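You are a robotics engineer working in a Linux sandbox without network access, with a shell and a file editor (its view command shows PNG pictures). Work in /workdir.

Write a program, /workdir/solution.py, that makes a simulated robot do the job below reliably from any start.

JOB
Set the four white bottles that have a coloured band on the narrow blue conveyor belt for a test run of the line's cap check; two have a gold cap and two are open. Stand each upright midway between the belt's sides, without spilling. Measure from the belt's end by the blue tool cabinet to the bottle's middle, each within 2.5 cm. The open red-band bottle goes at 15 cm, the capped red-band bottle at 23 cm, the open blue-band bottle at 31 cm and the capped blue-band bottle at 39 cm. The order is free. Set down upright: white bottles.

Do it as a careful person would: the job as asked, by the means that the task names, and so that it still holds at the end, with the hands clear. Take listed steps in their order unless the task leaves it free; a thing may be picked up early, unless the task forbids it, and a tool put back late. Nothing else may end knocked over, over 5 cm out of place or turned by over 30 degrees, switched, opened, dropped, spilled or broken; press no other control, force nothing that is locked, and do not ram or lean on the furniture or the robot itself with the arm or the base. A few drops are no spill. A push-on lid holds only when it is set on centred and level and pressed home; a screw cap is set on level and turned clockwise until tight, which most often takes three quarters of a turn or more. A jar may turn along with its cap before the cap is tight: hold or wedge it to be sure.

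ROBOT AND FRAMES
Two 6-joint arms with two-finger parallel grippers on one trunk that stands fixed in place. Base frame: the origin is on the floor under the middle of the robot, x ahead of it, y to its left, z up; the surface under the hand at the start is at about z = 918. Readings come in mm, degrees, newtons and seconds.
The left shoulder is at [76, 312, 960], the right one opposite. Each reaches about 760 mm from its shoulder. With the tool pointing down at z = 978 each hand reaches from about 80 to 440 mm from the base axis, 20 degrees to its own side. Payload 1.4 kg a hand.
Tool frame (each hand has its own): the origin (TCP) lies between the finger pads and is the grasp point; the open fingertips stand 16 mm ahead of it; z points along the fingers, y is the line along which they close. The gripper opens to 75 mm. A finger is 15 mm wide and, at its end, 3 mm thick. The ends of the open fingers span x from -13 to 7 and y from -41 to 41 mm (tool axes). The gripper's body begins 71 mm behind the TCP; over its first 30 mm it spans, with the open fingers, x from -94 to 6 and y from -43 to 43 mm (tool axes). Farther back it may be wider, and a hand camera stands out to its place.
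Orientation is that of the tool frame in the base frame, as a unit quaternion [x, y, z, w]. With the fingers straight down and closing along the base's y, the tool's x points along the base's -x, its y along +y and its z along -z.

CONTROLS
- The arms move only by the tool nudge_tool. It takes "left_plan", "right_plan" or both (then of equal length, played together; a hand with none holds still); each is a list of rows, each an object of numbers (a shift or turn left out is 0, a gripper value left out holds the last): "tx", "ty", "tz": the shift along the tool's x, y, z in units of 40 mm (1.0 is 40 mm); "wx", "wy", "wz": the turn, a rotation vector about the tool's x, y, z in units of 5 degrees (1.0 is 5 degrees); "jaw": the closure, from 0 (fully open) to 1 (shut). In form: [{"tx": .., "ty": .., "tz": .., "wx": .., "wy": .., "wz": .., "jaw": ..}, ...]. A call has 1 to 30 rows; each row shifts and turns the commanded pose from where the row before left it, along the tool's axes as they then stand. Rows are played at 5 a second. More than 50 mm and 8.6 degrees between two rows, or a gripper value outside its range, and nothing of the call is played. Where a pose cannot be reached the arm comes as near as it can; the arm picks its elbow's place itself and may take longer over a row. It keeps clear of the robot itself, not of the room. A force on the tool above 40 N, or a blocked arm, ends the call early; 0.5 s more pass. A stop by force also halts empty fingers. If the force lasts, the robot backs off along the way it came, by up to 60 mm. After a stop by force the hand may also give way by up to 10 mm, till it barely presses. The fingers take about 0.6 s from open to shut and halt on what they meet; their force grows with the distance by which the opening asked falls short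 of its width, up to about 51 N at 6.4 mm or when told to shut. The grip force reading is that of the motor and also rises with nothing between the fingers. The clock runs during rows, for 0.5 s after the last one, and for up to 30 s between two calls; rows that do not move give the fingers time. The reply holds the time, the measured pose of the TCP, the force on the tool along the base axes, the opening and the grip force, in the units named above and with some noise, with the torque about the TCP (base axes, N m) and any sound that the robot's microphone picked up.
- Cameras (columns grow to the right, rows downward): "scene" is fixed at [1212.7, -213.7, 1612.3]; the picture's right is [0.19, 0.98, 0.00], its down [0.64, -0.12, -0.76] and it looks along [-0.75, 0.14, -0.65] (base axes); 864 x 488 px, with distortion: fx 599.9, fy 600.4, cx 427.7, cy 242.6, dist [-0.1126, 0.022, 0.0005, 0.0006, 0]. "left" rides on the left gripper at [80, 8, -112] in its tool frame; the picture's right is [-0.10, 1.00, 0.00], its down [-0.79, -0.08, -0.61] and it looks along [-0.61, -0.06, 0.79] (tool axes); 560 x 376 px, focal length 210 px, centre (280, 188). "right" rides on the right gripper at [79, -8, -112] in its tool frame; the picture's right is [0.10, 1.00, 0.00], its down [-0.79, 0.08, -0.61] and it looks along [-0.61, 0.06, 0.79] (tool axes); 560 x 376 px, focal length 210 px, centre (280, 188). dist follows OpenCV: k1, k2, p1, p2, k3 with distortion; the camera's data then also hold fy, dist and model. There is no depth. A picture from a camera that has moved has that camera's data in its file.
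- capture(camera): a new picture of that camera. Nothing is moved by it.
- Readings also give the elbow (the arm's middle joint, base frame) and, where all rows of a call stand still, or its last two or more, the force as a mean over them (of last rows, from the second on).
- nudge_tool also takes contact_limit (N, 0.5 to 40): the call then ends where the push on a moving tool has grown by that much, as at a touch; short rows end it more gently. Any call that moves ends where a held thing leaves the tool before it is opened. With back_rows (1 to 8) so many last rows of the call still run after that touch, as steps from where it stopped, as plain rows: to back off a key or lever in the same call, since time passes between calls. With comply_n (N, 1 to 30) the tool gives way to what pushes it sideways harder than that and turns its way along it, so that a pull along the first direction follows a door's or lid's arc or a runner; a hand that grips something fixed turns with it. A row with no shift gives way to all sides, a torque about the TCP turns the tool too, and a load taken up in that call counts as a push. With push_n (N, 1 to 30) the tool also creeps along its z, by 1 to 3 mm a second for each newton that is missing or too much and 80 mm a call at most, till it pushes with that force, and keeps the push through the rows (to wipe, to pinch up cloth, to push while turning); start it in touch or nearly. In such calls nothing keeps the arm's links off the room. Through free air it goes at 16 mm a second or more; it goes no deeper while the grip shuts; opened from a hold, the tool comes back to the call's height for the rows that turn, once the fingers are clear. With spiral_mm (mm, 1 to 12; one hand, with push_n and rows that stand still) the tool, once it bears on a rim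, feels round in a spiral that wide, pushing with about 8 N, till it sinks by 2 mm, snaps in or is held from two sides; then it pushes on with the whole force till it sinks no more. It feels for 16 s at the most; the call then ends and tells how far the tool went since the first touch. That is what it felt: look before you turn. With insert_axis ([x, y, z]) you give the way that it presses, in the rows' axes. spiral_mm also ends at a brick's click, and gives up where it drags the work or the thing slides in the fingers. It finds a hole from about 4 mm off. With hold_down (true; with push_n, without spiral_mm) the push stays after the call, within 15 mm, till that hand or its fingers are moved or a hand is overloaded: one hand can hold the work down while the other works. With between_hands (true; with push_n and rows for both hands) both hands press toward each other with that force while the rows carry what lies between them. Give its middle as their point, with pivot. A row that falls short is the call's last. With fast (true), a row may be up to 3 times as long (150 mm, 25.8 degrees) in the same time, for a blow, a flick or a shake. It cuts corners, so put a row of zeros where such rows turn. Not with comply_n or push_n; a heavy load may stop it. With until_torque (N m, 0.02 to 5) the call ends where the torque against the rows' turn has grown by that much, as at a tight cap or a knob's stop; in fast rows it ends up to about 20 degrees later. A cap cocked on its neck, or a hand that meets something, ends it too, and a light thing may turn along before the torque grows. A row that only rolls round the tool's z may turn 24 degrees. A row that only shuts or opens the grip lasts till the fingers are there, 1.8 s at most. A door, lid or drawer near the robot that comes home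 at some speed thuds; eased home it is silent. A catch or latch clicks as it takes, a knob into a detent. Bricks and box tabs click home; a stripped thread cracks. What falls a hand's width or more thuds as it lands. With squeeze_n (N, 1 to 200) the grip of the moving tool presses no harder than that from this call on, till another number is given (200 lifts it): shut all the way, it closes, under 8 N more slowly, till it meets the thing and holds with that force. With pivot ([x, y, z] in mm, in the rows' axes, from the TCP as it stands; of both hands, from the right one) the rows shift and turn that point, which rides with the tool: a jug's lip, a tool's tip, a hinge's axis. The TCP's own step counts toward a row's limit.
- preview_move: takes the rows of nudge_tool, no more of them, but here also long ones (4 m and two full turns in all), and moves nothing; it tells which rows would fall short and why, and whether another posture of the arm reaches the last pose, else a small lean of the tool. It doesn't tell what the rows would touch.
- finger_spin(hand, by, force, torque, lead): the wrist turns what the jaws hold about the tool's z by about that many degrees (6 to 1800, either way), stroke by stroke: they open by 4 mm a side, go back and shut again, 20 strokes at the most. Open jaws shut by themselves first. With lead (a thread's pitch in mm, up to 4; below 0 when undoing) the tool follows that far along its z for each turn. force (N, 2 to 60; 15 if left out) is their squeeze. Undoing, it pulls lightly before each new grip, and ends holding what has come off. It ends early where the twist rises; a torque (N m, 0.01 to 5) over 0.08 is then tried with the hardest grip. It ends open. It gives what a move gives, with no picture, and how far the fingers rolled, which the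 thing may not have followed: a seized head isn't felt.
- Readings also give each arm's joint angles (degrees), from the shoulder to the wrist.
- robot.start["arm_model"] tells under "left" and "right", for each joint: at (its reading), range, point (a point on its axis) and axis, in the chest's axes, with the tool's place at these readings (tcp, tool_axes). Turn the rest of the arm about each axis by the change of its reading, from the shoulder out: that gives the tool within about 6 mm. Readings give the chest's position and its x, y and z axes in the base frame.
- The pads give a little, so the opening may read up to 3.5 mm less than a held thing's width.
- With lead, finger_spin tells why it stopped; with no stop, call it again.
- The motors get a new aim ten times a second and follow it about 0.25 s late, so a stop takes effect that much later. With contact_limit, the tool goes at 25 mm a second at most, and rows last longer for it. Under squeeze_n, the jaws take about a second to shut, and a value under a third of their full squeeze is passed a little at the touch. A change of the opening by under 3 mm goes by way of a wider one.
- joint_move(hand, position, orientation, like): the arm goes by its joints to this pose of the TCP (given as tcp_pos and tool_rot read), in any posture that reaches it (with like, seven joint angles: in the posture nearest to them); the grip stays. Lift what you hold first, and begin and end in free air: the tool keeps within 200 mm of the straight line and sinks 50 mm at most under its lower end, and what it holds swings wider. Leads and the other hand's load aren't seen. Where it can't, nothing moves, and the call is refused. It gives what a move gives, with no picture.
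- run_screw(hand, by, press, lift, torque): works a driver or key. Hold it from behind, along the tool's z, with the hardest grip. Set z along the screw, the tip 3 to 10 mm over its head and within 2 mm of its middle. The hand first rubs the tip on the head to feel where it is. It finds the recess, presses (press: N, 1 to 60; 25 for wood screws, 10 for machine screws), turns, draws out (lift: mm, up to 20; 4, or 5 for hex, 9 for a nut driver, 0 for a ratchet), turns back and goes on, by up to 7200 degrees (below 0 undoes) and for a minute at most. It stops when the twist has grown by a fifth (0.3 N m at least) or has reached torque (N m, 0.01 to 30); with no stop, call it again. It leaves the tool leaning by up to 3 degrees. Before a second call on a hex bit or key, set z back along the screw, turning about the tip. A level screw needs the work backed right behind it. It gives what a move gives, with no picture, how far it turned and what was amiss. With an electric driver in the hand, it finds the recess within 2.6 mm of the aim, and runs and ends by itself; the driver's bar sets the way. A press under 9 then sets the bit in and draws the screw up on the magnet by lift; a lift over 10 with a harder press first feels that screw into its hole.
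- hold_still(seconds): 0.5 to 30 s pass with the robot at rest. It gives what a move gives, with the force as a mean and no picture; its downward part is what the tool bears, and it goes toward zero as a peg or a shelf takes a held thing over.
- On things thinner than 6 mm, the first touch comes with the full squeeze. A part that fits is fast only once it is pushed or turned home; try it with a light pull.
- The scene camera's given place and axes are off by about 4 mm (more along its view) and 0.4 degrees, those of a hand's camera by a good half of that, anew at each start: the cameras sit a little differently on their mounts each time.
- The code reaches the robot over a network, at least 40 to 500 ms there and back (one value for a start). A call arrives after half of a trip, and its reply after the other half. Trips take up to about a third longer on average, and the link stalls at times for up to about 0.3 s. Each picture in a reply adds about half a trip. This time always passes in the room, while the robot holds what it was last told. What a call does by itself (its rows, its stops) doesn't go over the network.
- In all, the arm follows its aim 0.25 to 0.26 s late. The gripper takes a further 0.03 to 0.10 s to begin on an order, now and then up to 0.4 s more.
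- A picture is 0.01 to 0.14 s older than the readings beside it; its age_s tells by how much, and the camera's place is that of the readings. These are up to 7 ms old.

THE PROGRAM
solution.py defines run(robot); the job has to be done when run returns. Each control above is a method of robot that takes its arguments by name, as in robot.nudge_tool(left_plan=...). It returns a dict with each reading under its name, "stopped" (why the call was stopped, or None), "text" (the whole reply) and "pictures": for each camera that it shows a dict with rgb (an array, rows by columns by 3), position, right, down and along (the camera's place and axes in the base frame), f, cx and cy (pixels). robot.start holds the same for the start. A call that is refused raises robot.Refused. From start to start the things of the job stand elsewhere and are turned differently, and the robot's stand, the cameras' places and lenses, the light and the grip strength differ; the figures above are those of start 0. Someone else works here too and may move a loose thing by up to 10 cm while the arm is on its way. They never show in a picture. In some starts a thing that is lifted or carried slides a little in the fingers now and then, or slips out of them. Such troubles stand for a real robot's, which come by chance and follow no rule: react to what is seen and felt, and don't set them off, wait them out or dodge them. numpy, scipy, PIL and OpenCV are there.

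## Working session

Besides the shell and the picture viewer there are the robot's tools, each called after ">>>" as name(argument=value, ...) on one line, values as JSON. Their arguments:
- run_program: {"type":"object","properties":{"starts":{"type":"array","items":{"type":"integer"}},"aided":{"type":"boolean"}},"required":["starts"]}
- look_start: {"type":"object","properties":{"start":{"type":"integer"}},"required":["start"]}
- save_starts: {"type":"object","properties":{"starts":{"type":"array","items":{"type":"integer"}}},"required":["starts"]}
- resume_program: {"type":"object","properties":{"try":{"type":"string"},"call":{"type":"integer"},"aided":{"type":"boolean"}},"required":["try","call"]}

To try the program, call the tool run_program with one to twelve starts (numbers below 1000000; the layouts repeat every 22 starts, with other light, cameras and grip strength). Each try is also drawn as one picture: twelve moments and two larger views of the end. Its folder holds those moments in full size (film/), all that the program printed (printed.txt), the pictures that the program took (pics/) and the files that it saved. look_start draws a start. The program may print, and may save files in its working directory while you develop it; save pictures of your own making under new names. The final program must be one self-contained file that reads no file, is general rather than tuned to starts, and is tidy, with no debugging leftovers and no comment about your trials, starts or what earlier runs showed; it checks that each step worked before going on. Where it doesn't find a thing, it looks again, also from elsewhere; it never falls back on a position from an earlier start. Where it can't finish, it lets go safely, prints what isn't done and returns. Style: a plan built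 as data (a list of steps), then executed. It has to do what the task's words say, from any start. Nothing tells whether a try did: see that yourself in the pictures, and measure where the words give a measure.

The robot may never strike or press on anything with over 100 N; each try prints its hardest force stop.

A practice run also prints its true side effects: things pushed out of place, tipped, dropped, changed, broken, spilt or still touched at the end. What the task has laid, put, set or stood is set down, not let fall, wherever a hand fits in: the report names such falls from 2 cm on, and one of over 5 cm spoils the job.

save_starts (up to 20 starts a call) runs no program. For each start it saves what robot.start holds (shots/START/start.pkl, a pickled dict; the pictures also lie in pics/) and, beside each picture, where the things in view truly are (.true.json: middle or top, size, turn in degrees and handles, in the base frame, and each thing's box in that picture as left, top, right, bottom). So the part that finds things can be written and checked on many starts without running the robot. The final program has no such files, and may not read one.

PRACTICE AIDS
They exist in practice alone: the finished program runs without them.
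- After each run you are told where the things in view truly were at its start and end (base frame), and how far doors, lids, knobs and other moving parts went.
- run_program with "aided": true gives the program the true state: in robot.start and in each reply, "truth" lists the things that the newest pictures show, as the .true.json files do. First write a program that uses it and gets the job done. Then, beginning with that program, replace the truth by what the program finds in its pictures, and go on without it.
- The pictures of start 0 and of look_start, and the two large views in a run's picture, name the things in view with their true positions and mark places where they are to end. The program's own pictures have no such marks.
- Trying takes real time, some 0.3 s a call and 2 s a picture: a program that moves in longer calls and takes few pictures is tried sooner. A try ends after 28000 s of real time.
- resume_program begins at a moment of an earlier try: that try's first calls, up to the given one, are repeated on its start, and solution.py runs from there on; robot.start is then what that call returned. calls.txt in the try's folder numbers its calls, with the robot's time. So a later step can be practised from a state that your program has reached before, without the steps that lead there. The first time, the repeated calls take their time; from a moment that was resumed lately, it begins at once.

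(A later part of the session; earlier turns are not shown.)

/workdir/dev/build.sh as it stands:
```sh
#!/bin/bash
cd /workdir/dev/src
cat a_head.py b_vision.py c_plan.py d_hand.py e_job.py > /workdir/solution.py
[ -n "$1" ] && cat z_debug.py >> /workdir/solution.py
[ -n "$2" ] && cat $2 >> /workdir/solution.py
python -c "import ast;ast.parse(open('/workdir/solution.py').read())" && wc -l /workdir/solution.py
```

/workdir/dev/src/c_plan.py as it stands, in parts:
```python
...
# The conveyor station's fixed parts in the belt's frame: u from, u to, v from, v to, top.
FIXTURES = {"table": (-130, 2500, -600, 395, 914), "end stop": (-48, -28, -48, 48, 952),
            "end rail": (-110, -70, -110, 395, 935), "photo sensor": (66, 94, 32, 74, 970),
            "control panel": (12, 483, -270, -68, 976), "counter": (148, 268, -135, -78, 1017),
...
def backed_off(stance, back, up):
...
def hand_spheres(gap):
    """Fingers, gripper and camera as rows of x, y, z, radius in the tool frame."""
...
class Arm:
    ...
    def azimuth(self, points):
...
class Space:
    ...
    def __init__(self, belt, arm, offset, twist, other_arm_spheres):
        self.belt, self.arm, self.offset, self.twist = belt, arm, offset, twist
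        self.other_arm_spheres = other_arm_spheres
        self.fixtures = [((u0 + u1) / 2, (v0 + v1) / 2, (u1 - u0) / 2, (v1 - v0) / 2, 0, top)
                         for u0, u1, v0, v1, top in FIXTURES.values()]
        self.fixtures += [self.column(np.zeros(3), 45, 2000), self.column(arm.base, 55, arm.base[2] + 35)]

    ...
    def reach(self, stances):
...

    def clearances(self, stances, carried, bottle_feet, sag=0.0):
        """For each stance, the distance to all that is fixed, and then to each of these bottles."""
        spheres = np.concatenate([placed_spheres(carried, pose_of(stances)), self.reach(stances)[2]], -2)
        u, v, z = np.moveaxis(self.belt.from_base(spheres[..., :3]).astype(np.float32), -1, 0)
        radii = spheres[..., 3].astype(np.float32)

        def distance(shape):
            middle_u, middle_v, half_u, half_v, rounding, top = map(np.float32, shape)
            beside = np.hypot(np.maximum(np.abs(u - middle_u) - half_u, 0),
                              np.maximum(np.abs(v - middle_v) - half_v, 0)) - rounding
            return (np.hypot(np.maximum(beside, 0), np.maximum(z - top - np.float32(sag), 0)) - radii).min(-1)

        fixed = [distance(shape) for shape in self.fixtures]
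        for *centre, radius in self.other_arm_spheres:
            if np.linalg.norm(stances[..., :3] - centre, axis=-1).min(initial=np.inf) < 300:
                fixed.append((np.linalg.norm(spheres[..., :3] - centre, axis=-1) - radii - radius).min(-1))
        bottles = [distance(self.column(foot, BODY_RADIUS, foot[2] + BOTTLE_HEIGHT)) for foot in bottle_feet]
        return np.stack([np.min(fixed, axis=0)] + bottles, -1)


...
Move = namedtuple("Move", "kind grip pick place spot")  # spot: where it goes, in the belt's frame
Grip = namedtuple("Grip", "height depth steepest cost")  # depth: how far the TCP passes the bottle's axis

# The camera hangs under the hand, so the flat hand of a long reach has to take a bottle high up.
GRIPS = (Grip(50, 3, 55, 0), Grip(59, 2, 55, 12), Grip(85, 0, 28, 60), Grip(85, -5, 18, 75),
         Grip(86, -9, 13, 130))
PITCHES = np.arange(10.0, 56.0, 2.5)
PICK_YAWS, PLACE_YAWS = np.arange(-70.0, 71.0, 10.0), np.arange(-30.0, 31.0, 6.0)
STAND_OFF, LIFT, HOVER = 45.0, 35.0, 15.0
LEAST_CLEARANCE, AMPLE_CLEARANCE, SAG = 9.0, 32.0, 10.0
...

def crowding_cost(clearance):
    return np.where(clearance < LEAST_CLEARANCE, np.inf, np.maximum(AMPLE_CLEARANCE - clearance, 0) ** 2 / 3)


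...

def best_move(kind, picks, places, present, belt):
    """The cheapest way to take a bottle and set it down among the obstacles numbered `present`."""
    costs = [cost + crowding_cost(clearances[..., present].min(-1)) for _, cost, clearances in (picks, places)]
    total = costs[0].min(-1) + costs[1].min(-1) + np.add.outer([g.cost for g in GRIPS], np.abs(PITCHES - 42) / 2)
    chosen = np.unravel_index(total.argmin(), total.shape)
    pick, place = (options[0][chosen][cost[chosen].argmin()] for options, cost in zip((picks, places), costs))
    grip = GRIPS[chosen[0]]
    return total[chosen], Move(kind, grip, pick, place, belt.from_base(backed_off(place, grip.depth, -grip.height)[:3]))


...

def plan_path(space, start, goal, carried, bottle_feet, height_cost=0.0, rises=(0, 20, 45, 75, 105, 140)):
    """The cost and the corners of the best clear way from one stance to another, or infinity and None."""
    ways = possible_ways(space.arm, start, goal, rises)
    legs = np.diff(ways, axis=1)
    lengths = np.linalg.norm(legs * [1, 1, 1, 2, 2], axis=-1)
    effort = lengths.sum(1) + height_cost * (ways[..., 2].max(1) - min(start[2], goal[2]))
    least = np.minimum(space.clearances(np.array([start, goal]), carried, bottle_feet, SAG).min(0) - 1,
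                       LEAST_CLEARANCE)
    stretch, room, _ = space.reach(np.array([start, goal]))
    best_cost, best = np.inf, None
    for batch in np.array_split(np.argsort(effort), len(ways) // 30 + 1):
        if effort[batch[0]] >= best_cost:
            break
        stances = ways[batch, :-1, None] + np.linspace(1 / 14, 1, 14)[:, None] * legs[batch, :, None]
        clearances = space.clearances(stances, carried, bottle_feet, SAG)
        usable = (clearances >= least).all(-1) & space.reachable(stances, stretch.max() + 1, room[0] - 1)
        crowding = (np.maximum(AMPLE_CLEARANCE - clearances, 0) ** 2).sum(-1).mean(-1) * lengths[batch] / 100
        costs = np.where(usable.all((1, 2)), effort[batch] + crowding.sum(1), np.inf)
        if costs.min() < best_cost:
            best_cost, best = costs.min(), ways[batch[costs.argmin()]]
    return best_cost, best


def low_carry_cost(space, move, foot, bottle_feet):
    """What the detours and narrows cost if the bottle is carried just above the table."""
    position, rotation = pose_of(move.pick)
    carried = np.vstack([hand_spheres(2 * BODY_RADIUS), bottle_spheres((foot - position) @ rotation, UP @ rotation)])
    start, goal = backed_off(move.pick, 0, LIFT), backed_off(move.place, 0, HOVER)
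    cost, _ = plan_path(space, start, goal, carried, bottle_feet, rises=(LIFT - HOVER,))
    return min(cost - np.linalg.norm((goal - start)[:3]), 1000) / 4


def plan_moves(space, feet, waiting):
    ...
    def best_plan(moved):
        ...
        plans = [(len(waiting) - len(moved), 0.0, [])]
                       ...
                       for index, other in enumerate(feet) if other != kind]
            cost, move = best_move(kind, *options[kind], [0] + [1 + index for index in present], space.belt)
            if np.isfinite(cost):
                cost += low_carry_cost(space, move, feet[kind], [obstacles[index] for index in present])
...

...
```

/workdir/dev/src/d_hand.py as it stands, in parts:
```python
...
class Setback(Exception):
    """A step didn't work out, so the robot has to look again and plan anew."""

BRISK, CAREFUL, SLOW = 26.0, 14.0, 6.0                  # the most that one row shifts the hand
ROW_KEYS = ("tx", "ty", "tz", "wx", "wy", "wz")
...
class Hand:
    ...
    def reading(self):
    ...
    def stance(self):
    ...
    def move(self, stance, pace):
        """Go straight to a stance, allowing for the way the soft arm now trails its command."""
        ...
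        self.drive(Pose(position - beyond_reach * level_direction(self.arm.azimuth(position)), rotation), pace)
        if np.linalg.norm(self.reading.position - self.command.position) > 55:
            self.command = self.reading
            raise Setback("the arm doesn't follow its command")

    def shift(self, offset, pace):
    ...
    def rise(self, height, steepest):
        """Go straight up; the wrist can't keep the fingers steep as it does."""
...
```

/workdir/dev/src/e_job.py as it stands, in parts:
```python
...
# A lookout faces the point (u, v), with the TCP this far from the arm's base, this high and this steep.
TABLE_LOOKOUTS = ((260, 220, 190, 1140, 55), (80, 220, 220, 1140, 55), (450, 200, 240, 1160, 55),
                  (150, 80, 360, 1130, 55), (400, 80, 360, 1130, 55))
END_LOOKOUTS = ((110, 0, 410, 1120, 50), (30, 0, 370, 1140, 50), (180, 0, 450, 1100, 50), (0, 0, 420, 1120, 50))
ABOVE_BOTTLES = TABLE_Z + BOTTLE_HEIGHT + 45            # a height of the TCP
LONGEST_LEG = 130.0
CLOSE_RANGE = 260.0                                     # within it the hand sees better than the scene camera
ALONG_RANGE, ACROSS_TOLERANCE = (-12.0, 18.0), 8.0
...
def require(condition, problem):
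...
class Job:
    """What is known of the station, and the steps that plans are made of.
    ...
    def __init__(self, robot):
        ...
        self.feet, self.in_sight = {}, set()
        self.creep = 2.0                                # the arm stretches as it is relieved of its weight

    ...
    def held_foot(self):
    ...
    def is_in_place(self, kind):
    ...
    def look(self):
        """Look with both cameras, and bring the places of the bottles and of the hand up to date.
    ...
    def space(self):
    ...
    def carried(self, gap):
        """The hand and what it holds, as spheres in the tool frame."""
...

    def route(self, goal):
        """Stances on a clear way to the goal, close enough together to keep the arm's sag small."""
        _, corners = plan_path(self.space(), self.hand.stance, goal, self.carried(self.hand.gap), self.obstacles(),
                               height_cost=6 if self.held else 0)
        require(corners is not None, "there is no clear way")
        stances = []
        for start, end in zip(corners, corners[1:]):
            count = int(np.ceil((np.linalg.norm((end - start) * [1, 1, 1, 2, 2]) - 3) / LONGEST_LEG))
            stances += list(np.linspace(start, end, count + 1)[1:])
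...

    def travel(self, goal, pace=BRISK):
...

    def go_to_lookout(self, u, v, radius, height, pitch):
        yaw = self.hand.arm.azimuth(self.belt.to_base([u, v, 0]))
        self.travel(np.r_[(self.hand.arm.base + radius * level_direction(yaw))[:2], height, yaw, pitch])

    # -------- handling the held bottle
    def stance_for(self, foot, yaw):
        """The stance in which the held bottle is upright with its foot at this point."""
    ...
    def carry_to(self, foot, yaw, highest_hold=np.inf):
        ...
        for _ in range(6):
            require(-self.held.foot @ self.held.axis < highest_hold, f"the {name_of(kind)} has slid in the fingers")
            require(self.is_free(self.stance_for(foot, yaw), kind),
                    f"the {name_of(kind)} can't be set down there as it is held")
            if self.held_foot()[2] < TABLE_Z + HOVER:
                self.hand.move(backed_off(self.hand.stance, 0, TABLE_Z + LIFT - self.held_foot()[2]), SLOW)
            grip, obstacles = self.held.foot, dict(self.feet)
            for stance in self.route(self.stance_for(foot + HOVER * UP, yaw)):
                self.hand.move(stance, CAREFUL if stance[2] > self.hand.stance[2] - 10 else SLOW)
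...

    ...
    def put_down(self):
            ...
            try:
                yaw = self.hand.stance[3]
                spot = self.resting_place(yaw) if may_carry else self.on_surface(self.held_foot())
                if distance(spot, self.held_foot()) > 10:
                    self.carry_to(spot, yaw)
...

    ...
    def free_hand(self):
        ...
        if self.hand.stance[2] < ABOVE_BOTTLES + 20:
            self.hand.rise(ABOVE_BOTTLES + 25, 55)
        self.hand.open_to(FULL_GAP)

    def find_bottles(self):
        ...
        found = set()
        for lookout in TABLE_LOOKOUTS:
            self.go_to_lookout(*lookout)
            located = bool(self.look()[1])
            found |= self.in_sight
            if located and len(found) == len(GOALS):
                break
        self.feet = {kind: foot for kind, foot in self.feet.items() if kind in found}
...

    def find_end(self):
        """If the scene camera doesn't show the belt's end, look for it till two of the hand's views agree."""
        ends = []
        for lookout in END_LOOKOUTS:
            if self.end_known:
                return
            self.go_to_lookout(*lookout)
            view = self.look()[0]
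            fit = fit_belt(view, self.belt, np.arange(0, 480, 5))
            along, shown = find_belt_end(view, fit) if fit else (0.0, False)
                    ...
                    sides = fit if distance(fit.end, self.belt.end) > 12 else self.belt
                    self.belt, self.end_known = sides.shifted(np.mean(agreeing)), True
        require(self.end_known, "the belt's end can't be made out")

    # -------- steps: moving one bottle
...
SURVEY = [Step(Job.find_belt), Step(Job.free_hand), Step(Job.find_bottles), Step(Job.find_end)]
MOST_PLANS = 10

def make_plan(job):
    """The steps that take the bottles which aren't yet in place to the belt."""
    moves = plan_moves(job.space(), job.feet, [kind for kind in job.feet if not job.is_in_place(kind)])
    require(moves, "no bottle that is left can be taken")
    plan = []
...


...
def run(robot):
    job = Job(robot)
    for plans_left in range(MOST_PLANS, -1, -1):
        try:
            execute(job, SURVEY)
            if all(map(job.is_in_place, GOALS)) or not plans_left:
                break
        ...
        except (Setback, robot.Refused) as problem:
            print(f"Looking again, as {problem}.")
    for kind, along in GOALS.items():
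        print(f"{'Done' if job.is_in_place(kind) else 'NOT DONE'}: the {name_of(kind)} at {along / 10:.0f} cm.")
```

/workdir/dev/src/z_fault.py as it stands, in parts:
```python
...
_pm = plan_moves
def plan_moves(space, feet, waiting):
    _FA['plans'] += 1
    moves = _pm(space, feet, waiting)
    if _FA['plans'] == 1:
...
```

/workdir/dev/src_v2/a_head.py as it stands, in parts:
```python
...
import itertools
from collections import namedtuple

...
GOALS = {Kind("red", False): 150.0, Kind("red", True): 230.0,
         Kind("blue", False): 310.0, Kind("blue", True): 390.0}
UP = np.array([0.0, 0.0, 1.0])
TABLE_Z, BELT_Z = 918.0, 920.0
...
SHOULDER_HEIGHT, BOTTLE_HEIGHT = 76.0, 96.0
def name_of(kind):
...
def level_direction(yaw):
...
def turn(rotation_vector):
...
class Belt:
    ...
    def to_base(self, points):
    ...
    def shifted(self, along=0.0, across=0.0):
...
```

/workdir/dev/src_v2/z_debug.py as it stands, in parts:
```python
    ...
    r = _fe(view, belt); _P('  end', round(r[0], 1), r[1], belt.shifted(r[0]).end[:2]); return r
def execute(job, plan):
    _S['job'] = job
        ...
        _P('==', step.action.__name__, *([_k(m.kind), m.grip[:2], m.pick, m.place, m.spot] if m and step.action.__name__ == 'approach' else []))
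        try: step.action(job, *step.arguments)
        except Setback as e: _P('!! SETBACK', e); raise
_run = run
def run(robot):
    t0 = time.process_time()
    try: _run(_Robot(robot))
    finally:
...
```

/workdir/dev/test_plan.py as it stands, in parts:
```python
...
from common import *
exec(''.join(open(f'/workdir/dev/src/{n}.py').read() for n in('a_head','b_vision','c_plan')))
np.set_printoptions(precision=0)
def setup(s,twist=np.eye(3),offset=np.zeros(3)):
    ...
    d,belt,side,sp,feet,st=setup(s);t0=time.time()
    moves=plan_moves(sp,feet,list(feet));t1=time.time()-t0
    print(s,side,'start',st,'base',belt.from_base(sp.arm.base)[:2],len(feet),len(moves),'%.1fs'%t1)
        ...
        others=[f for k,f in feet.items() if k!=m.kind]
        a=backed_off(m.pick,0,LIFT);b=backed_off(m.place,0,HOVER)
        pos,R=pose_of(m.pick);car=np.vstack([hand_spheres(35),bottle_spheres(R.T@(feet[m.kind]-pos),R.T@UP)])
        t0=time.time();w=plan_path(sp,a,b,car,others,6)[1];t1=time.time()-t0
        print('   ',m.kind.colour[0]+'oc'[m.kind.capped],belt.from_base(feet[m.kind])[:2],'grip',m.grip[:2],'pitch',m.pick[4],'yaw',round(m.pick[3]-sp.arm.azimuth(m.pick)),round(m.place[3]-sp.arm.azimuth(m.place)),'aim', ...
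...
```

```bash
cd /workdir; python dev/replay.py 015_start14 33 34 149 150; cp dev/v.png dev/v2.png; grep -n "SETBACK" runs/015_start14/trace.txt runs/015_start5/trace.txt | cut -c1-110; n=$(grep -n "no clear way" runs/015_start14/trace.txt | head -1 | cut -d: -f1); sed -n "$((n-22)),$((n+8))p" runs/015_start14/trace.txt | cut -c1-170;  n=$(grep -n "follow its" runs/015_start5/trace.txt | head -1 | cut -d: -f1); sed -n "$((n-22)),$((n+12))p" runs/015_start5/trace.txt | cut -c1-190 | grep -v "^standing"
```

```text
runs/015_start14/trace.txt:63:!! SETBACK the capped blue-band bottle has left the fingers
runs/015_start14/trace.txt:167:!! SETBACK the open red-band bottle has slid in the fingers
runs/015_start14/trace.txt:256:!! SETBACK the capped red-band bottle has left the fingers
runs/015_start14/trace.txt:478:!! SETBACK there is no clear way
runs/015_start14/trace.txt:494:!! SETBACK there is no clear way
runs/015_start14/trace.txt:510:!! SETBACK there is no clear way
runs/015_start14/trace.txt:526:!! SETBACK there is no clear way
runs/015_start14/trace.txt:542:!! SETBACK there is no clear way
runs/015_start14/trace.txt:546:!! SETBACK there is no clear way
runs/015_start5/trace.txt:27:!! SETBACK the capped blue-band bottle isn't where it was
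runs/015_start5/trace.txt:81:!! SETBACK the capped blue-band bottle has left the fingers
runs/015_start5/trace.txt:302:!! SETBACK the capped red-band bottle has slid in the fingers
runs/015_start5/trace.txt:373:!! SETBACK the arm doesn't follow its command
runs/015_start5/trace.txt:377:!! SETBACK the arm doesn't follow its command
drive #274 t426.1 at [ 403.9  258.  1132.1] [ 0.7 54.6] lag [ 0.4  2.9 -0.8] [ 0.2 -0.2 -0.3] gap 75.0
view #275 twist [ 0.7 -4.1 -2.4] offset [ 7.  -9.6 -8. ]
standing_bottles S ro [151.    0.2 920. ] q1.0 g0.0 d0.1 e[-0.   0.2  0.3] | bo [305.5   2.4 920. ] q1.0 g0.0 d0.1 e[-0.5  0.4  0.3]
standing_bottles H ro [142.9  -0.7 920.2] q1.0 g0.0 d1.8 e[-8.1 -0.7  0.5] | bo [301.1   5.1 922.1] q1.0 g0.0 d1.8 e[-4.9  3.1  2.4]
locate [-3.2  0.6  0.7] of [-8.  -0.9  0.2] [-4.4  2.7  2.1]
== find_end
== find_belt
== free_hand
== find_bottles
drive #278 t430.4 at [ 393.8  298.6 1132.7] [ 5.5 54.8] lag [ 3.3 -1.1 -1.6] [ 0.4 -0.1  0. ] gap 75.0
drive #279 t432.6 at [ 364.7  369.2 1138.1] [13.2 54.3] lag [ 1.4 -2.2 -0.3] [ 0.1 -0.5  0. ] gap 75.0
drive #280 t434.7 at [ 341.6  438.6 1140.8] [20.9 55. ] lag [ 0.7 -1.7  0.5] [-0.1 -0.6 -0.5] gap 75.0
view #281 twist [ 1.  -4.4 -2.3] offset [ 6.4 -6.4 -7.3]
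standing_bottles S ro [150.9   0.2 920. ] q1.0 g0.0 d0.1 e[-0.1  0.2  0.3] | bo [305.5   2.4 920. ] q1.0 g0.0 d0.1 e[-0.5  0.4  0.3]
standing_bottles H ro [153.1  -2.5 920. ] q1.0 g0.8 d2.5 e[ 2.1 -2.5  0.3]
locate [ 0.6 -0.7  0. ] of [ 2.2 -2.7  0. ]
drive #283 t437.2 at [ 323.6  445.9 1139.8] [25.2 55.1] lag [ 1.3  3.1 -0.3] [-0.4 -0.3 -0.2] gap 75.0
drive #284 t439.3 at [ 270.9  446.7 1137.4] [38.9 55.9] lag [ 3.5  3.1 -2.8] [0.  0.7 0.3] gap 75.0
view #285 twist [ 1.4 -4.4 -2.3] offset [ 7.1 -7.  -7.3]
standing_bottles S ro [151.    0.2 920. ] q1.0 g0.0 d0.1 e[-0.   0.2  0.3] | bo [305.5   2.4 920. ] q1.0 g0.0 d0.1 e[-0.5  0.4  0.3]
standing_bottles H ro [160.9   2.3 922.6] q1.0 g0.5 d2.1 e[9.9 2.3 2.9] | bo [316.5   4.3 921.5] q1.0 g0.0 d1.8 e[10.5  2.3  1.8]
locate [4.4 0.8 1.1] of [10.   2.1  2.6] [11.   1.9  1.5]
!! SETBACK there is no clear way
== find_belt
== free_hand
== find_bottles
drive #288 t444.4 at [ 308.7  436.5 1142. ] [27.8 54.2] lag [ 0.1 -1.5  0.7] [ 0.1 -0.5 -0. ] gap 75.0
drive #289 t446.0 at [ 342.7  438.8 1140.6] [20.  54.9] lag [ 0.4 -0.7  1.3] [ 0.5 -0.7  0.1] gap 75.0
view #290 twist [ 1.3 -4.4 -2.5] offset [  6.2 -11.4  -6.3]
standing_bottles S ro [150.9   0.2 920. ] q1.0 g0.0 d0.1 e[-0.1  0.2  0.3] | bo [305.5   2.4 920. ] q1.0 g0.0 d0.1 e[-0.5  0.4  0.3]
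standing_bottles H ro [148.5  -2.4 919.4] q1.0 g0.0 d2.3 e[-2.5 -2.4 -0.3] | bo [306.1   8.  922.5] q0.8 g0.9 d2.5 e[0.1 6.  2.8]
view #209 twist [ 1.   3.4 -2.2] offset [ -0.  -11.7   5.2]
locate [1.1 1.1 4.7] of [0.4 0.5 4.9] [2.  1.9 4.8]
drive #211 t387.0 at [234.4  80.3 973.9] [-23.5  32.5] lag [ 2.4  4.5 -1.1] [-0.   0.8  0.2] gap 74.8
view #212 twist [ 1.4  3.5 -2. ] offset [ -1.5 -11.8   9.9]
locate [0.5 1.  0.3] of [1.7 1.1 0.3] [-1.4  1.5  0.3]
drive #214 t390.6 at [231.8  71.3 975.2] [-23.8  31.7] lag [2.1 4.2 6.2] [0.2 0.  0.2] gap 74.8
drive #215 t392.2 at [231.1  69.9 975.6] [-23.6  31.4] lag [ 1.1  2.6 13.8] [ 0.4 -1.1  0.1] gap 74.8
drive #216 t393.8 at [231.   69.5 975.6] [-23.6  31.2] lag [ 0.1  0.6 21.4] [ 0.4 -2.4 -0.1] gap 74.8
drive #217 t395.5 at [231.1  69.1 974.8] [-23.3  31.3] lag [-0.8 -1.9 28.2] [ 0.2 -3.5 -0.3] gap 74.8
drive #218 t397.1 at [230.9  69.  974. ] [-23.5  31.4] lag [-1.9 -4.4 34.3] [ 0.2 -4.6 -0.4] gap 74.8
view #219 twist [ 1.   3.3 -2.1] offset [ -2.6 -11.4  10.2]
locate [ 1.9 -0.5 -1.6] of [ 2.7  0.1 -1.7] [ 1.6 -1.9 -1.6]
drive #221 t400.6 at [229.5  69.3 974. ] [-23.2  31.8] lag [-3.8 -7.2 40.2] [-0.2 -5.3 -0.6] gap 74.8
drive #222 t402.2 at [230.   69.1 973.8] [-23.3  31.7] lag [ -5.2 -10.3  46. ] [-0.4 -6.2 -0.7] gap 74.8
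drive #223 t403.8 at [230.   69.  973.7] [-23.5  31.6] lag [ -6.7 -13.5  51.7] [-0.4 -7.1 -0.7] gap 74.8
drive #224 t405.4 at [230.2  69.1 974.1] [-23.5  31.3] lag [ -7.9 -16.5  57.7] [-0.4 -8.3 -0.8] gap 74.8
!! SETBACK the arm doesn't follow its command
== find_belt
== free_hand
drive #225 t409.0 at [ 232.9   72.5 1025.9] [-23.7  39.3] lag [  2.7   3.4 -58.1] [0.2 7.9 0.6] gap 74.8
!! SETBACK the arm doesn't follow its command
== find_belt
== free_hand
drive #226 t411.6 at [ 232.8   72.3 1084.7] [-23.6  39.1] lag [-0.1 -0.2  0.7] [-0.1 -0.2  0. ] gap 74.8
== find_bottles
drive #228 t416.3 at [ 267.   167.7 1098.8] [-22.9  44.3] lag [-0.6 -5.1 -1.9] [0.3 0.2 0.2] gap 74.8
drive #229 t419.1 at [ 302.1  273.  1120.6] [-21.3  48.2] lag [-0.6 -5.1  0.9] [ 0.2 -0.2  0.4] gap 74.8
drive #230 t421.3 at [ 324.2  339.  1128.7] [-20.5  52.2] lag [-1.7 -5.9  0.6] [0.2 0.2 0.5] gap 74.8
drive #231 t423.6 at [ 349.1  408.8 1137.4] [-19.4  55.4] lag [-1.  -3.9 -2. ] [0.2 0.6 0.3] gap 74.8
```

View /workdir/dev/v.png

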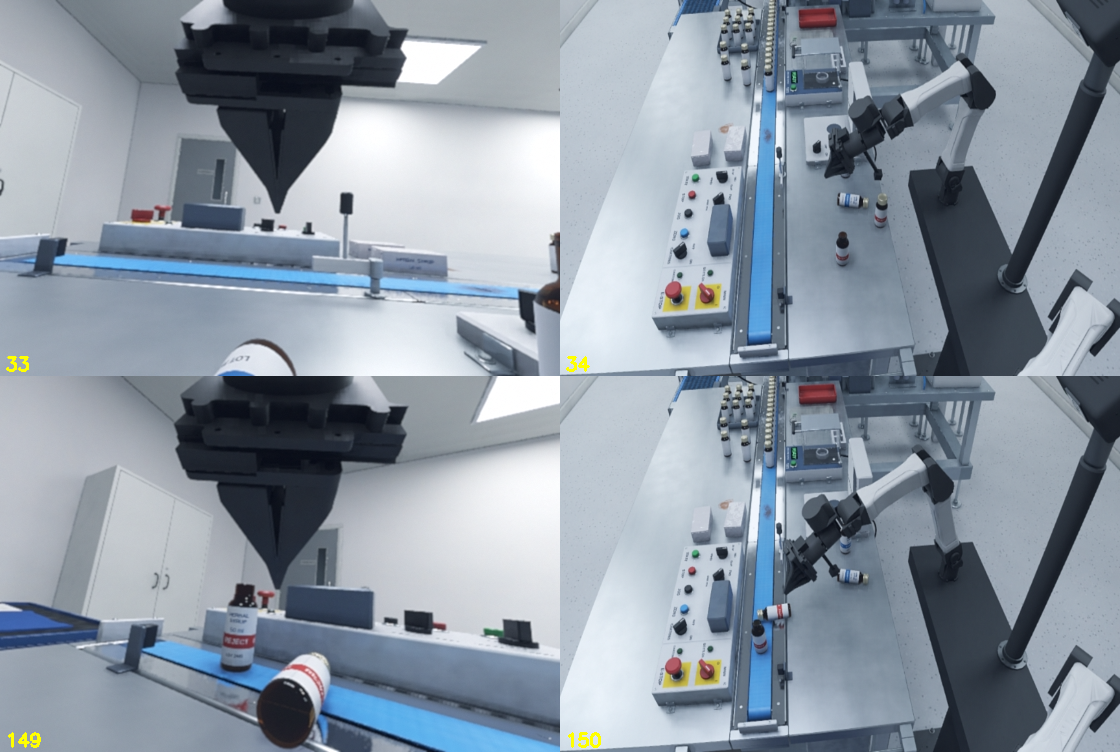

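```bash
cd /workdir; python - <<'E'
import sys;sys.path.insert(0,'/workdir/dev')
from test_plan import *
np.set_printoptions(precision=1,suppress=True)
TL=((260, 220, 190, 1140, 55), (80, 220, 220, 1140, 55), (450, 200, 240, 1160, 55),(150, 80, 360, 1130, 55), (400, 80, 360, 1130, 55))
EL=((110, 0, 410, 1120, 50), (30, 0, 370, 1140, 50), (180, 0, 450, 1100, 50), (0, 0, 420, 1120, 50))
for s,tw,off in ((14,[1.4,-4.4,-2.3],[11,-7,-6]),(14,[0,0,0],[0,0,0]),(5,[0,4,0],[0,0,8]),(8,[0,-4,0],[0,0,0]),(13,[0,0,0],[0,0,0]),(19,[0,0,0],[0,0,0])):
    d,belt,side,sp,feet,st=setup(s,turn(tw),np.array(off,float));o=[]
    for u,v,r,h,p in TL+EL:
        yaw=sp.arm.azimuth(belt.to_base([u,v,0]));g=np.r_[(sp.arm.base+r*level_direction(yaw))[:2],h,yaw,p]
        a,b,_=sp.reach(g);o.append(f"{a:.0f}/{b:.0f}/{sp.clearances(g,hand_spheres(75),[]).min():.0f}")
    print(s,*o)
E
```

```text
14 414/3/61 421/5/65 448/2/60 473/10/69 475/10/68 476/19/66 469/15/70 488/20/60 481/18/64
14 408/5/50 414/8/55 438/5/60 459/16/65 459/16/65 459/25/63 454/21/65 469/28/59 465/25/62
5 406/7/40 411/11/45 435/8/48 451/20/57 451/20/57 450/30/56 446/25/57 459/34/53 456/30/56
8 417/1/54 424/4/58 449/0/60 473/10/63 473/10/63 475/18/61 469/15/64 485/20/56 481/17/59
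13 408/5/50 414/8/55 438/5/60 459/16/65 459/16/65 459/25/63 454/21/65 469/28/59 465/25/62
19 408/5/50 414/8/55 438/5/60 459/16/65 459/16/57 459/25/63 454/21/65 469/28/59 465/25/62
```

```bash
cd /workdir; python - <<'E'
def sub(p,*pairs):
    s=open(p).read()
    for a,b in pairs:
        assert s.count(a)==1,(p,a,s.count(a))
        s=s.replace(a,b)
    open(p,'w').write(s)
sub('dev/src/c_plan.py',
('''FIXTURES = {"table": (-130, 2500, -600, 395, 914), "end stop": (-48, -28, -48, 48, 952),
            "end rail"''','''TABLE = (-130, 2500, -600, 395, 914)
FIXTURES = {"end stop": (-48, -28, -48, 48, 952),
            "end rail"'''),
('''        self.fixtures = [((u0 + u1) / 2, (v0 + v1) / 2, (u1 - u0) / 2, (v1 - v0) / 2, 0, top)
                         for u0, u1, v0, v1, top in FIXTURES.values()]
''','''        self.table, *self.fixtures = [((u0 + u1) / 2, (v0 + v1) / 2, (u1 - u0) / 2, (v1 - v0) / 2, 0, top)
                                      for u0, u1, v0, v1, top in (TABLE, *FIXTURES.values())]
'''),
('def clearances(self, stances, carried, bottle_feet, sag=0.0):','def clearances(self, stances, carried, bottle_feet, sag=0.0, with_table=True):'),
('for shape in self.fixtures]\n','for shape in self.fixtures + with_table * [self.table]]\n'),
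('STAND_OFF, LIFT, HOVER = 45.0, 35.0, 15.0','STAND_OFF, LIFT, HOVER = 45.0, 32.0, 15.0'),
('''Grip = namedtuple("Grip", "height depth steepest cost")  # depth: how far the TCP passes the bottle's axis
''','''Grip = namedtuple("Grip", "height depth steepest cost")  # depth: how far the TCP passes the bottle's axis
'''),
('''def crowding_cost(''','''def carry_height(hold):
    """How high a bottle held this far above its foot is carried.

    Should it slip, it falls only a little, and the fingers don't snap shut on its top edge.
    """
    return 18.0 if hold < SHOULDER_HEIGHT else 28.0


def crowding_cost('''),
('''def plan_path(space, start, goal, carried, bottle_feet, height_cost=0.0, rises=(0, 20, 45, 75, 105, 140)):
    """The cost and the corners of the best clear way from one stance to another, or infinity and None."""
''','''def plan_path(space, start, goal, carried, bottle_feet, keep_low, rises=(0, 20, 45, 75, 105, 140)):
    """The cost and the corners of the best clear way from one stance to another, or infinity and None."""
    def clearances_at(stances):
        return space.clearances(stances, carried, bottle_feet, SAG, with_table=not keep_low)

'''),
('''    effort = lengths.sum(1) + height_cost * (ways[..., 2].max(1) - min(start[2], goal[2]))
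    least = np.minimum(space.clearances(np.array([start, goal]), carried, bottle_feet, SAG).min(0) - 1,
                       LEAST_CLEARANCE)
''','''    effort = lengths.sum(1) + 6 * keep_low * (ways[..., 2].max(1) - max(start[2], goal[2]))
    least = np.minimum(clearances_at(np.array([start, goal])).min(0) - 1, LEAST_CLEARANCE)
'''),
('        clearances = space.clearances(stances, carried, bottle_feet, SAG)\n','        clearances = clearances_at(stances)\n'),
('''    start, goal = backed_off(move.pick, 0, LIFT), backed_off(move.place, 0, HOVER)
    cost, _ = plan_path(space, start, goal, carried, bottle_feet, rises=(LIFT - HOVER,))
''','''    start, goal = backed_off([move.pick, move.place], 0, carry_height(move.grip.height))
    cost, _ = plan_path(space, start, goal, carried, bottle_feet, keep_low=True, rises=(0, 20))
'''))
sub('dev/src/d_hand.py',
('''        if np.linalg.norm(self.reading.position - self.command.position) > 55:
            self.command = self.reading
            raise Setback("the arm doesn't follow its command")
''','''        lag = self.reading.position - self.command.position
        if np.hypot(*lag[:2]) > 30 or lag[2] > 25:
            self.shift(lag, SLOW)
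            raise Setback("something holds the hand back")
'''))
sub('dev/src/e_job.py',
('''TABLE_LOOKOUTS = ((260, 220, 190, 1140, 55), (80, 220, 220, 1140, 55), (450, 200, 240, 1160, 55),
                  (150, 80, 360, 1130, 55), (400, 80, 360, 1130, 55))''','''TABLE_LOOKOUTS = ((260, 220, 190, 1130, 52), (80, 220, 220, 1130, 52), (450, 200, 240, 1140, 52),
                  (150, 80, 360, 1130, 52), (400, 80, 360, 1130, 52))'''),
('LONGEST_LEG = 130.0\n',''),
('def route(self, goal):','def route(self, goal, longest_leg=130.0):'),
('/ LONGEST_LEG))','/ longest_leg))'),
('height_cost=6 if self.held else 0)','keep_low=bool(self.held))'),
('''    def go_to_lookout(self, u, v, radius, height, pitch):
        yaw = self.hand.arm.azimuth(self.belt.to_base([u, v, 0]))
        self.travel(np.r_[(self.hand.arm.base + radius * level_direction(yaw))[:2], height, yaw, pitch])
''','''    def tour(self, lookouts):
        """What is seen from each of these lookouts in turn, as far as there is a way to it."""
        for u, v, radius, height, pitch in lookouts:
            yaw = self.hand.arm.azimuth(self.belt.to_base([u, v, 0]))
            try:
                self.travel(np.r_[(self.hand.arm.base + radius * level_direction(yaw))[:2], height, yaw, pitch])
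            except NoWay:
                continue
            yield self.look()
'''),
('''        require(corners is not None, "there is no clear way")
''','''        if corners is None:
            raise NoWay("there is no clear way")
'''),
('''        for lookout in TABLE_LOOKOUTS:
            self.go_to_lookout(*lookout)
            located = bool(self.look()[1])
            found |= self.in_sight
            if located and len(found) == len(GOALS):
''','''        for _, seen_by_hand in self.tour(TABLE_LOOKOUTS):
            found |= self.in_sight
            if seen_by_hand and len(found) == len(GOALS):
'''),
('''        ends = []
        for lookout in END_LOOKOUTS:
            if self.end_known:
                return
            self.go_to_lookout(*lookout)
            view = self.look()[0]
''','''        ends = []
        for view, _ in self.tour(() if self.end_known else END_LOOKOUTS):
'''),
('''sides.shifted(np.mean(agreeing)), True
''','''sides.shifted(np.mean(agreeing)), True
                    break
'''),
('''            require(-self.held.foot @ self.held.axis < highest_hold, f"the {name_of(kind)} has slid in the fingers")
''','''            hold = -self.held.foot @ self.held.axis
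            require(hold < highest_hold, f"the {name_of(kind)} has slid in the fingers")
'''),
('''            if self.held_foot()[2] < TABLE_Z + HOVER:
                self.hand.move(backed_off(self.hand.stance, 0, TABLE_Z + LIFT - self.held_foot()[2]), SLOW)
''','''            too_low = foot[2] + carry_height(hold) - self.held_foot()[2]
            if too_low > 6:
                self.hand.move(backed_off(self.hand.stance, 0, too_low), SLOW)
'''),
('self.route(self.stance_for(foot + HOVER * UP, yaw)):','self.route(self.stance_for(foot + carry_height(hold) * UP, yaw), longest_leg=85.0):'),
('''            try:
                yaw = self.hand.stance[3]
''','''            try:
                if may_carry:
                    self.look()
                yaw = self.hand.stance[3]
'''),
('self.hand.rise(ABOVE_BOTTLES + 25, 55)','self.hand.rise(ABOVE_BOTTLES + 25, 50)'),
)
sub('dev/src/d_hand.py',('''BRISK, CAREFUL''','''class NoWay(Setback):
    """The hand can't get to a stance without touching something."""


BRISK, CAREFUL'''))
s=open('dev/test_plan.py').read().replace("a=backed_off(m.pick,0,LIFT);b=backed_off(m.place,0,HOVER)","a,b=backed_off([m.pick,m.place],0,carry_height(m.grip.height))").replace('others,6)','others,True)');open('dev/test_plan.py','w').write(s)
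E
python dev/test_plan.py | cut -c1-120 | awk '/^[0-9]/{printf "\n%s %s:",$1,$2;next}{printf " |%s",$0}' | sed 's/  */ /g; s/grip //g; s/pitch /p/g; s/stretch /s/g; s/yaw [-0-9]* [-0-9]* //g; s/\[[^]]*\] //g; s/ [0-9.]*s / /g; s/\.0//g'
```

```text
0 right: | bc (59, 2) p32.5 aim -2 s485 clr 29 21 carry 20 | ro (59, 2) p27.5 aim -2 s493 clr 28 29 carry 20 | rc (50, 3) p32.5 aim -2 s482 clr 36 25 carry 20 | bo (59, 2) p32.5 aim -2 s469 clr 27 21 carry 20 0.1s
1 right: | bc (59, 2) p32.5 aim -2 s485 clr 31 21 carry 20 | rc (50, 3) p35 aim -2 s491 clr 40 38 carry 20 | bo (50, 3) p32.5 aim -2 s467 clr 31 19 carry 20 | ro (59, 2) p27.5 aim -2 s498 clr 28 20 carry 20 0.1s
2 right: | rc (50, 3) p37.5 aim -2 s490 clr 26 40 carry 20 | bc (59, 2) p35 aim -2 s495 clr 47 22 carry 20 | bo (50, 3) p32.5 aim -2 s461 clr 32 19 carry 20 | ro (59, 2) p30 aim -2 s497 clr 35 22 carry 20 0.6s
3 right: | bc (85, 0) p27.5 aim -2 s482 clr 19 22 carry 30 | rc (50, 3) p40 aim -2 s493 clr 36 41 carry 20 | bo (59, 2) p35 aim -2 s472 clr 31 21 carry 20 | ro (59, 2) p30 aim -2 s493 clr 35 26 carry 20 0.1s
4 left: | rc (50, 3) p40 aim -2 s490 clr 39 41 carry 20 | bc (59, 2) p30 aim -2 s487 clr 47 22 carry 20 | bo (50, 3) p32.5 aim -2 s472 clr 32 19 carry 20 | ro (50, 3) p35 aim -2 s493 clr 38 24 carry 20 0.1s
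5 right: | bc (59, 2) p30 aim -2 s437 clr 31 21 carry 20 | ro (50, 3) p35 aim -2 s488 clr 38 28 carry 20 | rc (50, 3) p37.5 aim -2 s489 clr 40 26 carry 20 | bo (50, 3) p35 aim -2 s442 clr 38 19 carry 20 0.2s
6 right: | bc (50, 3) p35 aim -2 s464 clr 34 13 carry 20 | rc (50, 3) p35 aim -2 s492 clr 29 34 carry 20 | bo (50, 3) p32.5 aim -2 s461 clr 32 19 carry 20 | ro (85, 0) p17.5 aim -2 s502 clr 29 26 carry 30 0.2s
7 right: | ro (50, 3) p32.5 aim -2 s497 clr 32 28 carry 20 | rc (50, 3) p35 aim -2 s483 clr 40 25 carry 20 | bc (59, 2) p35 aim -2 s495 clr 47 22 carry 20 | bo (50, 3) p32.5 aim -2 s461 clr 32 19 carry 20 0.1s
8 left: | ro (59, 2) p27.5 aim -2 s493 clr 28 29 carry 20 | rc (50, 3) p32.5 aim -2 s482 clr 27 25 carry 20 | bc (59, 2) p32.5 aim -2 s485 clr 41 21 carry 20 | bo (59, 2) p32.5 aim -2 s469 clr 34 21 carry 20 0.1s
9 right: | bc (59, 2) p32.5 aim -2 s485 clr 47 21 carry 20 | rc (50, 3) p35 aim -2 s491 clr 38 38 carry 20 | bo (50, 3) p32.5 aim -2 s467 clr 32 19 carry 20 | ro (59, 2) p27.5 aim -2 s498 clr 28 20 carry 20 0.3s
10 right: | rc (50, 3) p37.5 aim -2 s490 clr 40 40 carry 20 | bo (50, 3) p32.5 aim -2 s469 clr 32 25 carry 20 | bc (59, 2) p32.5 aim -2 s467 clr 46 12 carry 20 | ro (59, 2) p30 aim -2 s497 clr 35 22 carry 20 0.2s
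11 left: | bo (50, 3) p37.5 aim -2 s488 clr 35 41 carry 20 | bc (59, 2) p35 aim -2 s497 clr 33 13 carry 38 | rc (50, 3) p32.5 aim -2 s468 clr 40 25 carry 20 | ro (50, 3) p35 aim -2 s493 clr 38 24 carry 20 0.2s
12 right: | bc (59, 2) p35 aim -2 s492 clr 48 22 carry 20 | ro (50, 3) p32.5 aim -2 s491 clr 32 28 carry 20 | rc (50, 3) p37.5 aim -2 s490 clr 40 24 carry 20 | bo (50, 3) p35 aim -2 s469 clr 38 20 carry 20 0.2s
13 left: | rc (50, 3) p42.5 aim -2 s477 clr 39 41 carry 20 | ro (50, 3) p37.5 aim -2 s450 clr 40 24 carry 20 | bc (59, 2) p32.5 aim -2 s493 clr 46 22 carry 20 | bo (59, 2) p32.5 aim -2 s476 clr 30 21 carry 20 0.1s
14 right: | ro (59, 2) p27.5 aim -2 s493 clr 28 29 carry 20 | rc (50, 3) p32.5 aim -2 s482 clr 40 25 carry 20 | bc (59, 2) p32.5 aim -2 s485 clr 46 21 carry 20 | bo (50, 3) p32.5 aim -2 s466 clr 32 19 carry 20 0.2s
15 right: | bc (59, 2) p35 aim -2 s495 clr 46 22 carry 20 | ro (59, 2) p30 aim -2 s490 clr 25 30 carry 20 | rc (50, 3) p35 aim -2 s484 clr 40 25 carry 20 | bo (50, 3) p32.5 aim -2 s462 clr 32 19 carry 20 0.1s
16 right: | ro (59, 2) p27.5 aim -2 s493 clr 28 29 carry 20 | rc (50, 3) p32.5 aim -2 s482 clr 40 25 carry 20 | bc (59, 2) p32.5 aim -2 s485 clr 41 21 carry 20 | bo (50, 3) p32.5 aim -2 s466 clr 32 19 carry 20 0.1s
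17 right: | rc (50, 3) p40 aim -2 s494 clr 20 41 carry 20 | bc (59, 2) p32.5 aim -2 s491 clr 44 23 carry 20 | bo (50, 3) p35 aim -2 s469 clr 38 20 carry 20 | ro (59, 2) p30 aim -2 s493 clr 30 26 carry 20 0.2s
18 left: | bc (59, 2) p32.5 aim -2 s485 clr 41 21 carry 20 | rc (50, 3) p35 aim -2 s491 clr 38 38 carry 20 | bo (50, 3) p32.5 aim -2 s466 clr 32 19 carry 20 | ro (59, 2) p27.5 aim -2 s497 clr 28 20 carry 20 0.1s
19 right: | ro (85, -5) p15 aim -2 s512 clr 23 25 carry 30 | rc (85, 0) p17.5 aim -2 s497 clr 31 28 carry 30 | bc (85, 0) p15 aim -2 s484 clr 39 24 carry 30 | bo (85, 0) p20 aim -2 s489 clr 33 26 carry 30 0.1s
20 right: | bc (59, 2) p32.5 aim -2 s485 clr 49 21 carry 20 | rc (50, 3) p35 aim -2 s491 clr 38 38 carry 20 | bo (50, 3) p32.5 aim -2 s466 clr 32 19 carry 20 | ro (59, 2) p27.5 aim -2 s497 clr 28 20 carry 20 0.2s
21 right: | bc (59, 2) p35 aim -2 s492 clr 35 22 carry 20 | ro (50, 3) p32.5 aim -2 s491 clr 32 28 carry 20 | bo (50, 3) p30 aim -2 s459 clr 16 26 carry 20 | rc (50, 3) p35 aim -2 s474 clr 40 20 carry 20 0.2s
```

```bash
cd /workdir; cat > dev/sub.py <<'E'
def sub(p,*pairs):
    p='/workdir/dev/src/'+p+'.py';s=open(p).read()
    for a,b in pairs:
        assert s.count(a)==1,(p,a,s.count(a))
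        s=s.replace(a,b)
    open(p,'w').write(s)
E
python - <<'E'
import sys;sys.path.insert(0,'/workdir/dev')
from sub import sub
sub('a_head',('from collections import namedtuple','from collections import Counter, namedtuple'))
sub('c_plan',
('def best_move(kind, picks, places, present, belt):','def best_move(kind, picks, places, present, belt, failures):'),
('''    total = costs[0].min(-1) + costs[1].min(-1) + np.add.outer([g.cost for g in GRIPS], np.abs(PITCHES - 42) / 2)
''','''    grip_costs = [grip.cost + 150 * max(failures[kind, grip] - 1, 0) for grip in GRIPS]
    total = costs[0].min(-1) + costs[1].min(-1) + np.add.outer(grip_costs, np.abs(PITCHES - 42) / 2)
'''),
('''def plan_moves(space, feet, waiting):
    """The order and the grips for the waiting bottles: as many as can be moved, with the most room."""
''','''def plan_moves(space, feet, waiting, failures):
    """The order and the grips for the waiting bottles: as many as can be moved, with the most room.

    `failures` counts how often each grip has failed on each bottle; one that keeps failing is avoided.
    """
'''),
('''            cost, move = best_move(kind, *options[kind], [0] + [1 + index for index in present], space.belt)
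''','''            columns = [0] + [1 + index for index in present]
            cost, move = best_move(kind, *options[kind], columns, space.belt, failures)
'''))
sub('e_job',
('''        self.creep = 2.0 ''','''        self.failures = Counter()
        self.creep = 2.0 '''),
('MOST_PLANS = 10','MOST_PLANS, MOST_REPEATS = 12, 5'),
('''    moves = plan_moves(job.space(), job.feet, [kind for kind in job.feet if not job.is_in_place(kind)])
''','''    waiting = [kind for kind in job.feet if not job.is_in_place(kind)]
    moves = plan_moves(job.space(), job.feet, waiting, job.failures)
'''),
('''        step.action(job, *step.arguments)
''','''        try:
            step.action(job, *step.arguments)
        except Setback:
            job.failures.update((move.kind, move.grip) for move in step.arguments)
            raise
'''),
('''    job = Job(robot)
''','''    job, problems = Job(robot), Counter()
'''),
('''or not plans_left:''','''or not plans_left or MOST_REPEATS in problems.values():'''),
('''            print(f"Looking again, as {problem}.")
''','''            problems[str(problem)] += 1
            print(f"Looking again, as {problem}.")
'''))
s=open('dev/src/z_debug.py').read()
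s=s.replace("def execute(job, plan):","_ex = execute\ndef execute(job, plan):").replace("try: step.action(job, *step.arguments)","try: _ex(job, [step])")
open('dev/src/z_debug.py','w').write(s)
s=open('dev/src/z_fault.py').read().replace("waiting)","waiting, failures)");open('dev/src/z_fault.py','w').write(s)
s=open('dev/test_plan.py').read().replace("list(feet))","list(feet),Counter())");open('dev/test_plan.py','w').write(s)
E
python dev/test_plan.py 14 | head -3; python - <<'E'
import glob,re,numpy as np
W=[]
for run in glob.glob('/workdir/runs/01[01]*'):
    step=''
    for l in open(run+'/trace.txt'):
        if l.startswith('=='): step=l.split()[1]
        m=re.match(r'drive #(\d+) .*? lag \[(.*?)\]',l)
        if m and step!='set_down':
            g=np.array(m[2].split(),float);W.append((np.hypot(*g[:2]),g[2],step))
print(sorted(W)[-4:],sorted(W,key=lambda w:w[1])[-4:])
E
dev/build.sh dbg z_fault.py
```

```text
14 right start [ 494. -302. 1035.   -0.   62.] base [400. 620.] 4 4 8.5s
    ro [165. 226.] grip (59, 2) pitch 27.5 yaw -20 12 aim -2 stretch 493 clr 28.0 29.0 carry 20 0.1s
    rc [272. 353.] grip (50, 3) pitch 32.5 yaw -20 6 aim -2 stretch 482 clr 40.0 25.0 carry 20 0.2s
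[(np.float64(9.551963149007642), np.float64(-16.4), 'carry'), (np.float64(9.600520819205592), np.float64(-9.7), 'carry'), (np.float64(9.730878685915265), np.float64(-11.3), 'carry'), (np.float64(9.962429422585638), np.float64(-11.2), 'carry')] [(np.float64(1.7029386365926402), np.float64(6.6), 'grasp'), (np.float64(1.6643316977093237), np.float64(7.0), 'approach'), (np.float64(1.7804493814764855), np.float64(7.1), 'grasp'), (np.float64(1.4142135623730951), np.float64(7.2), 'grasp')]
1409 /workdir/solution.py
```

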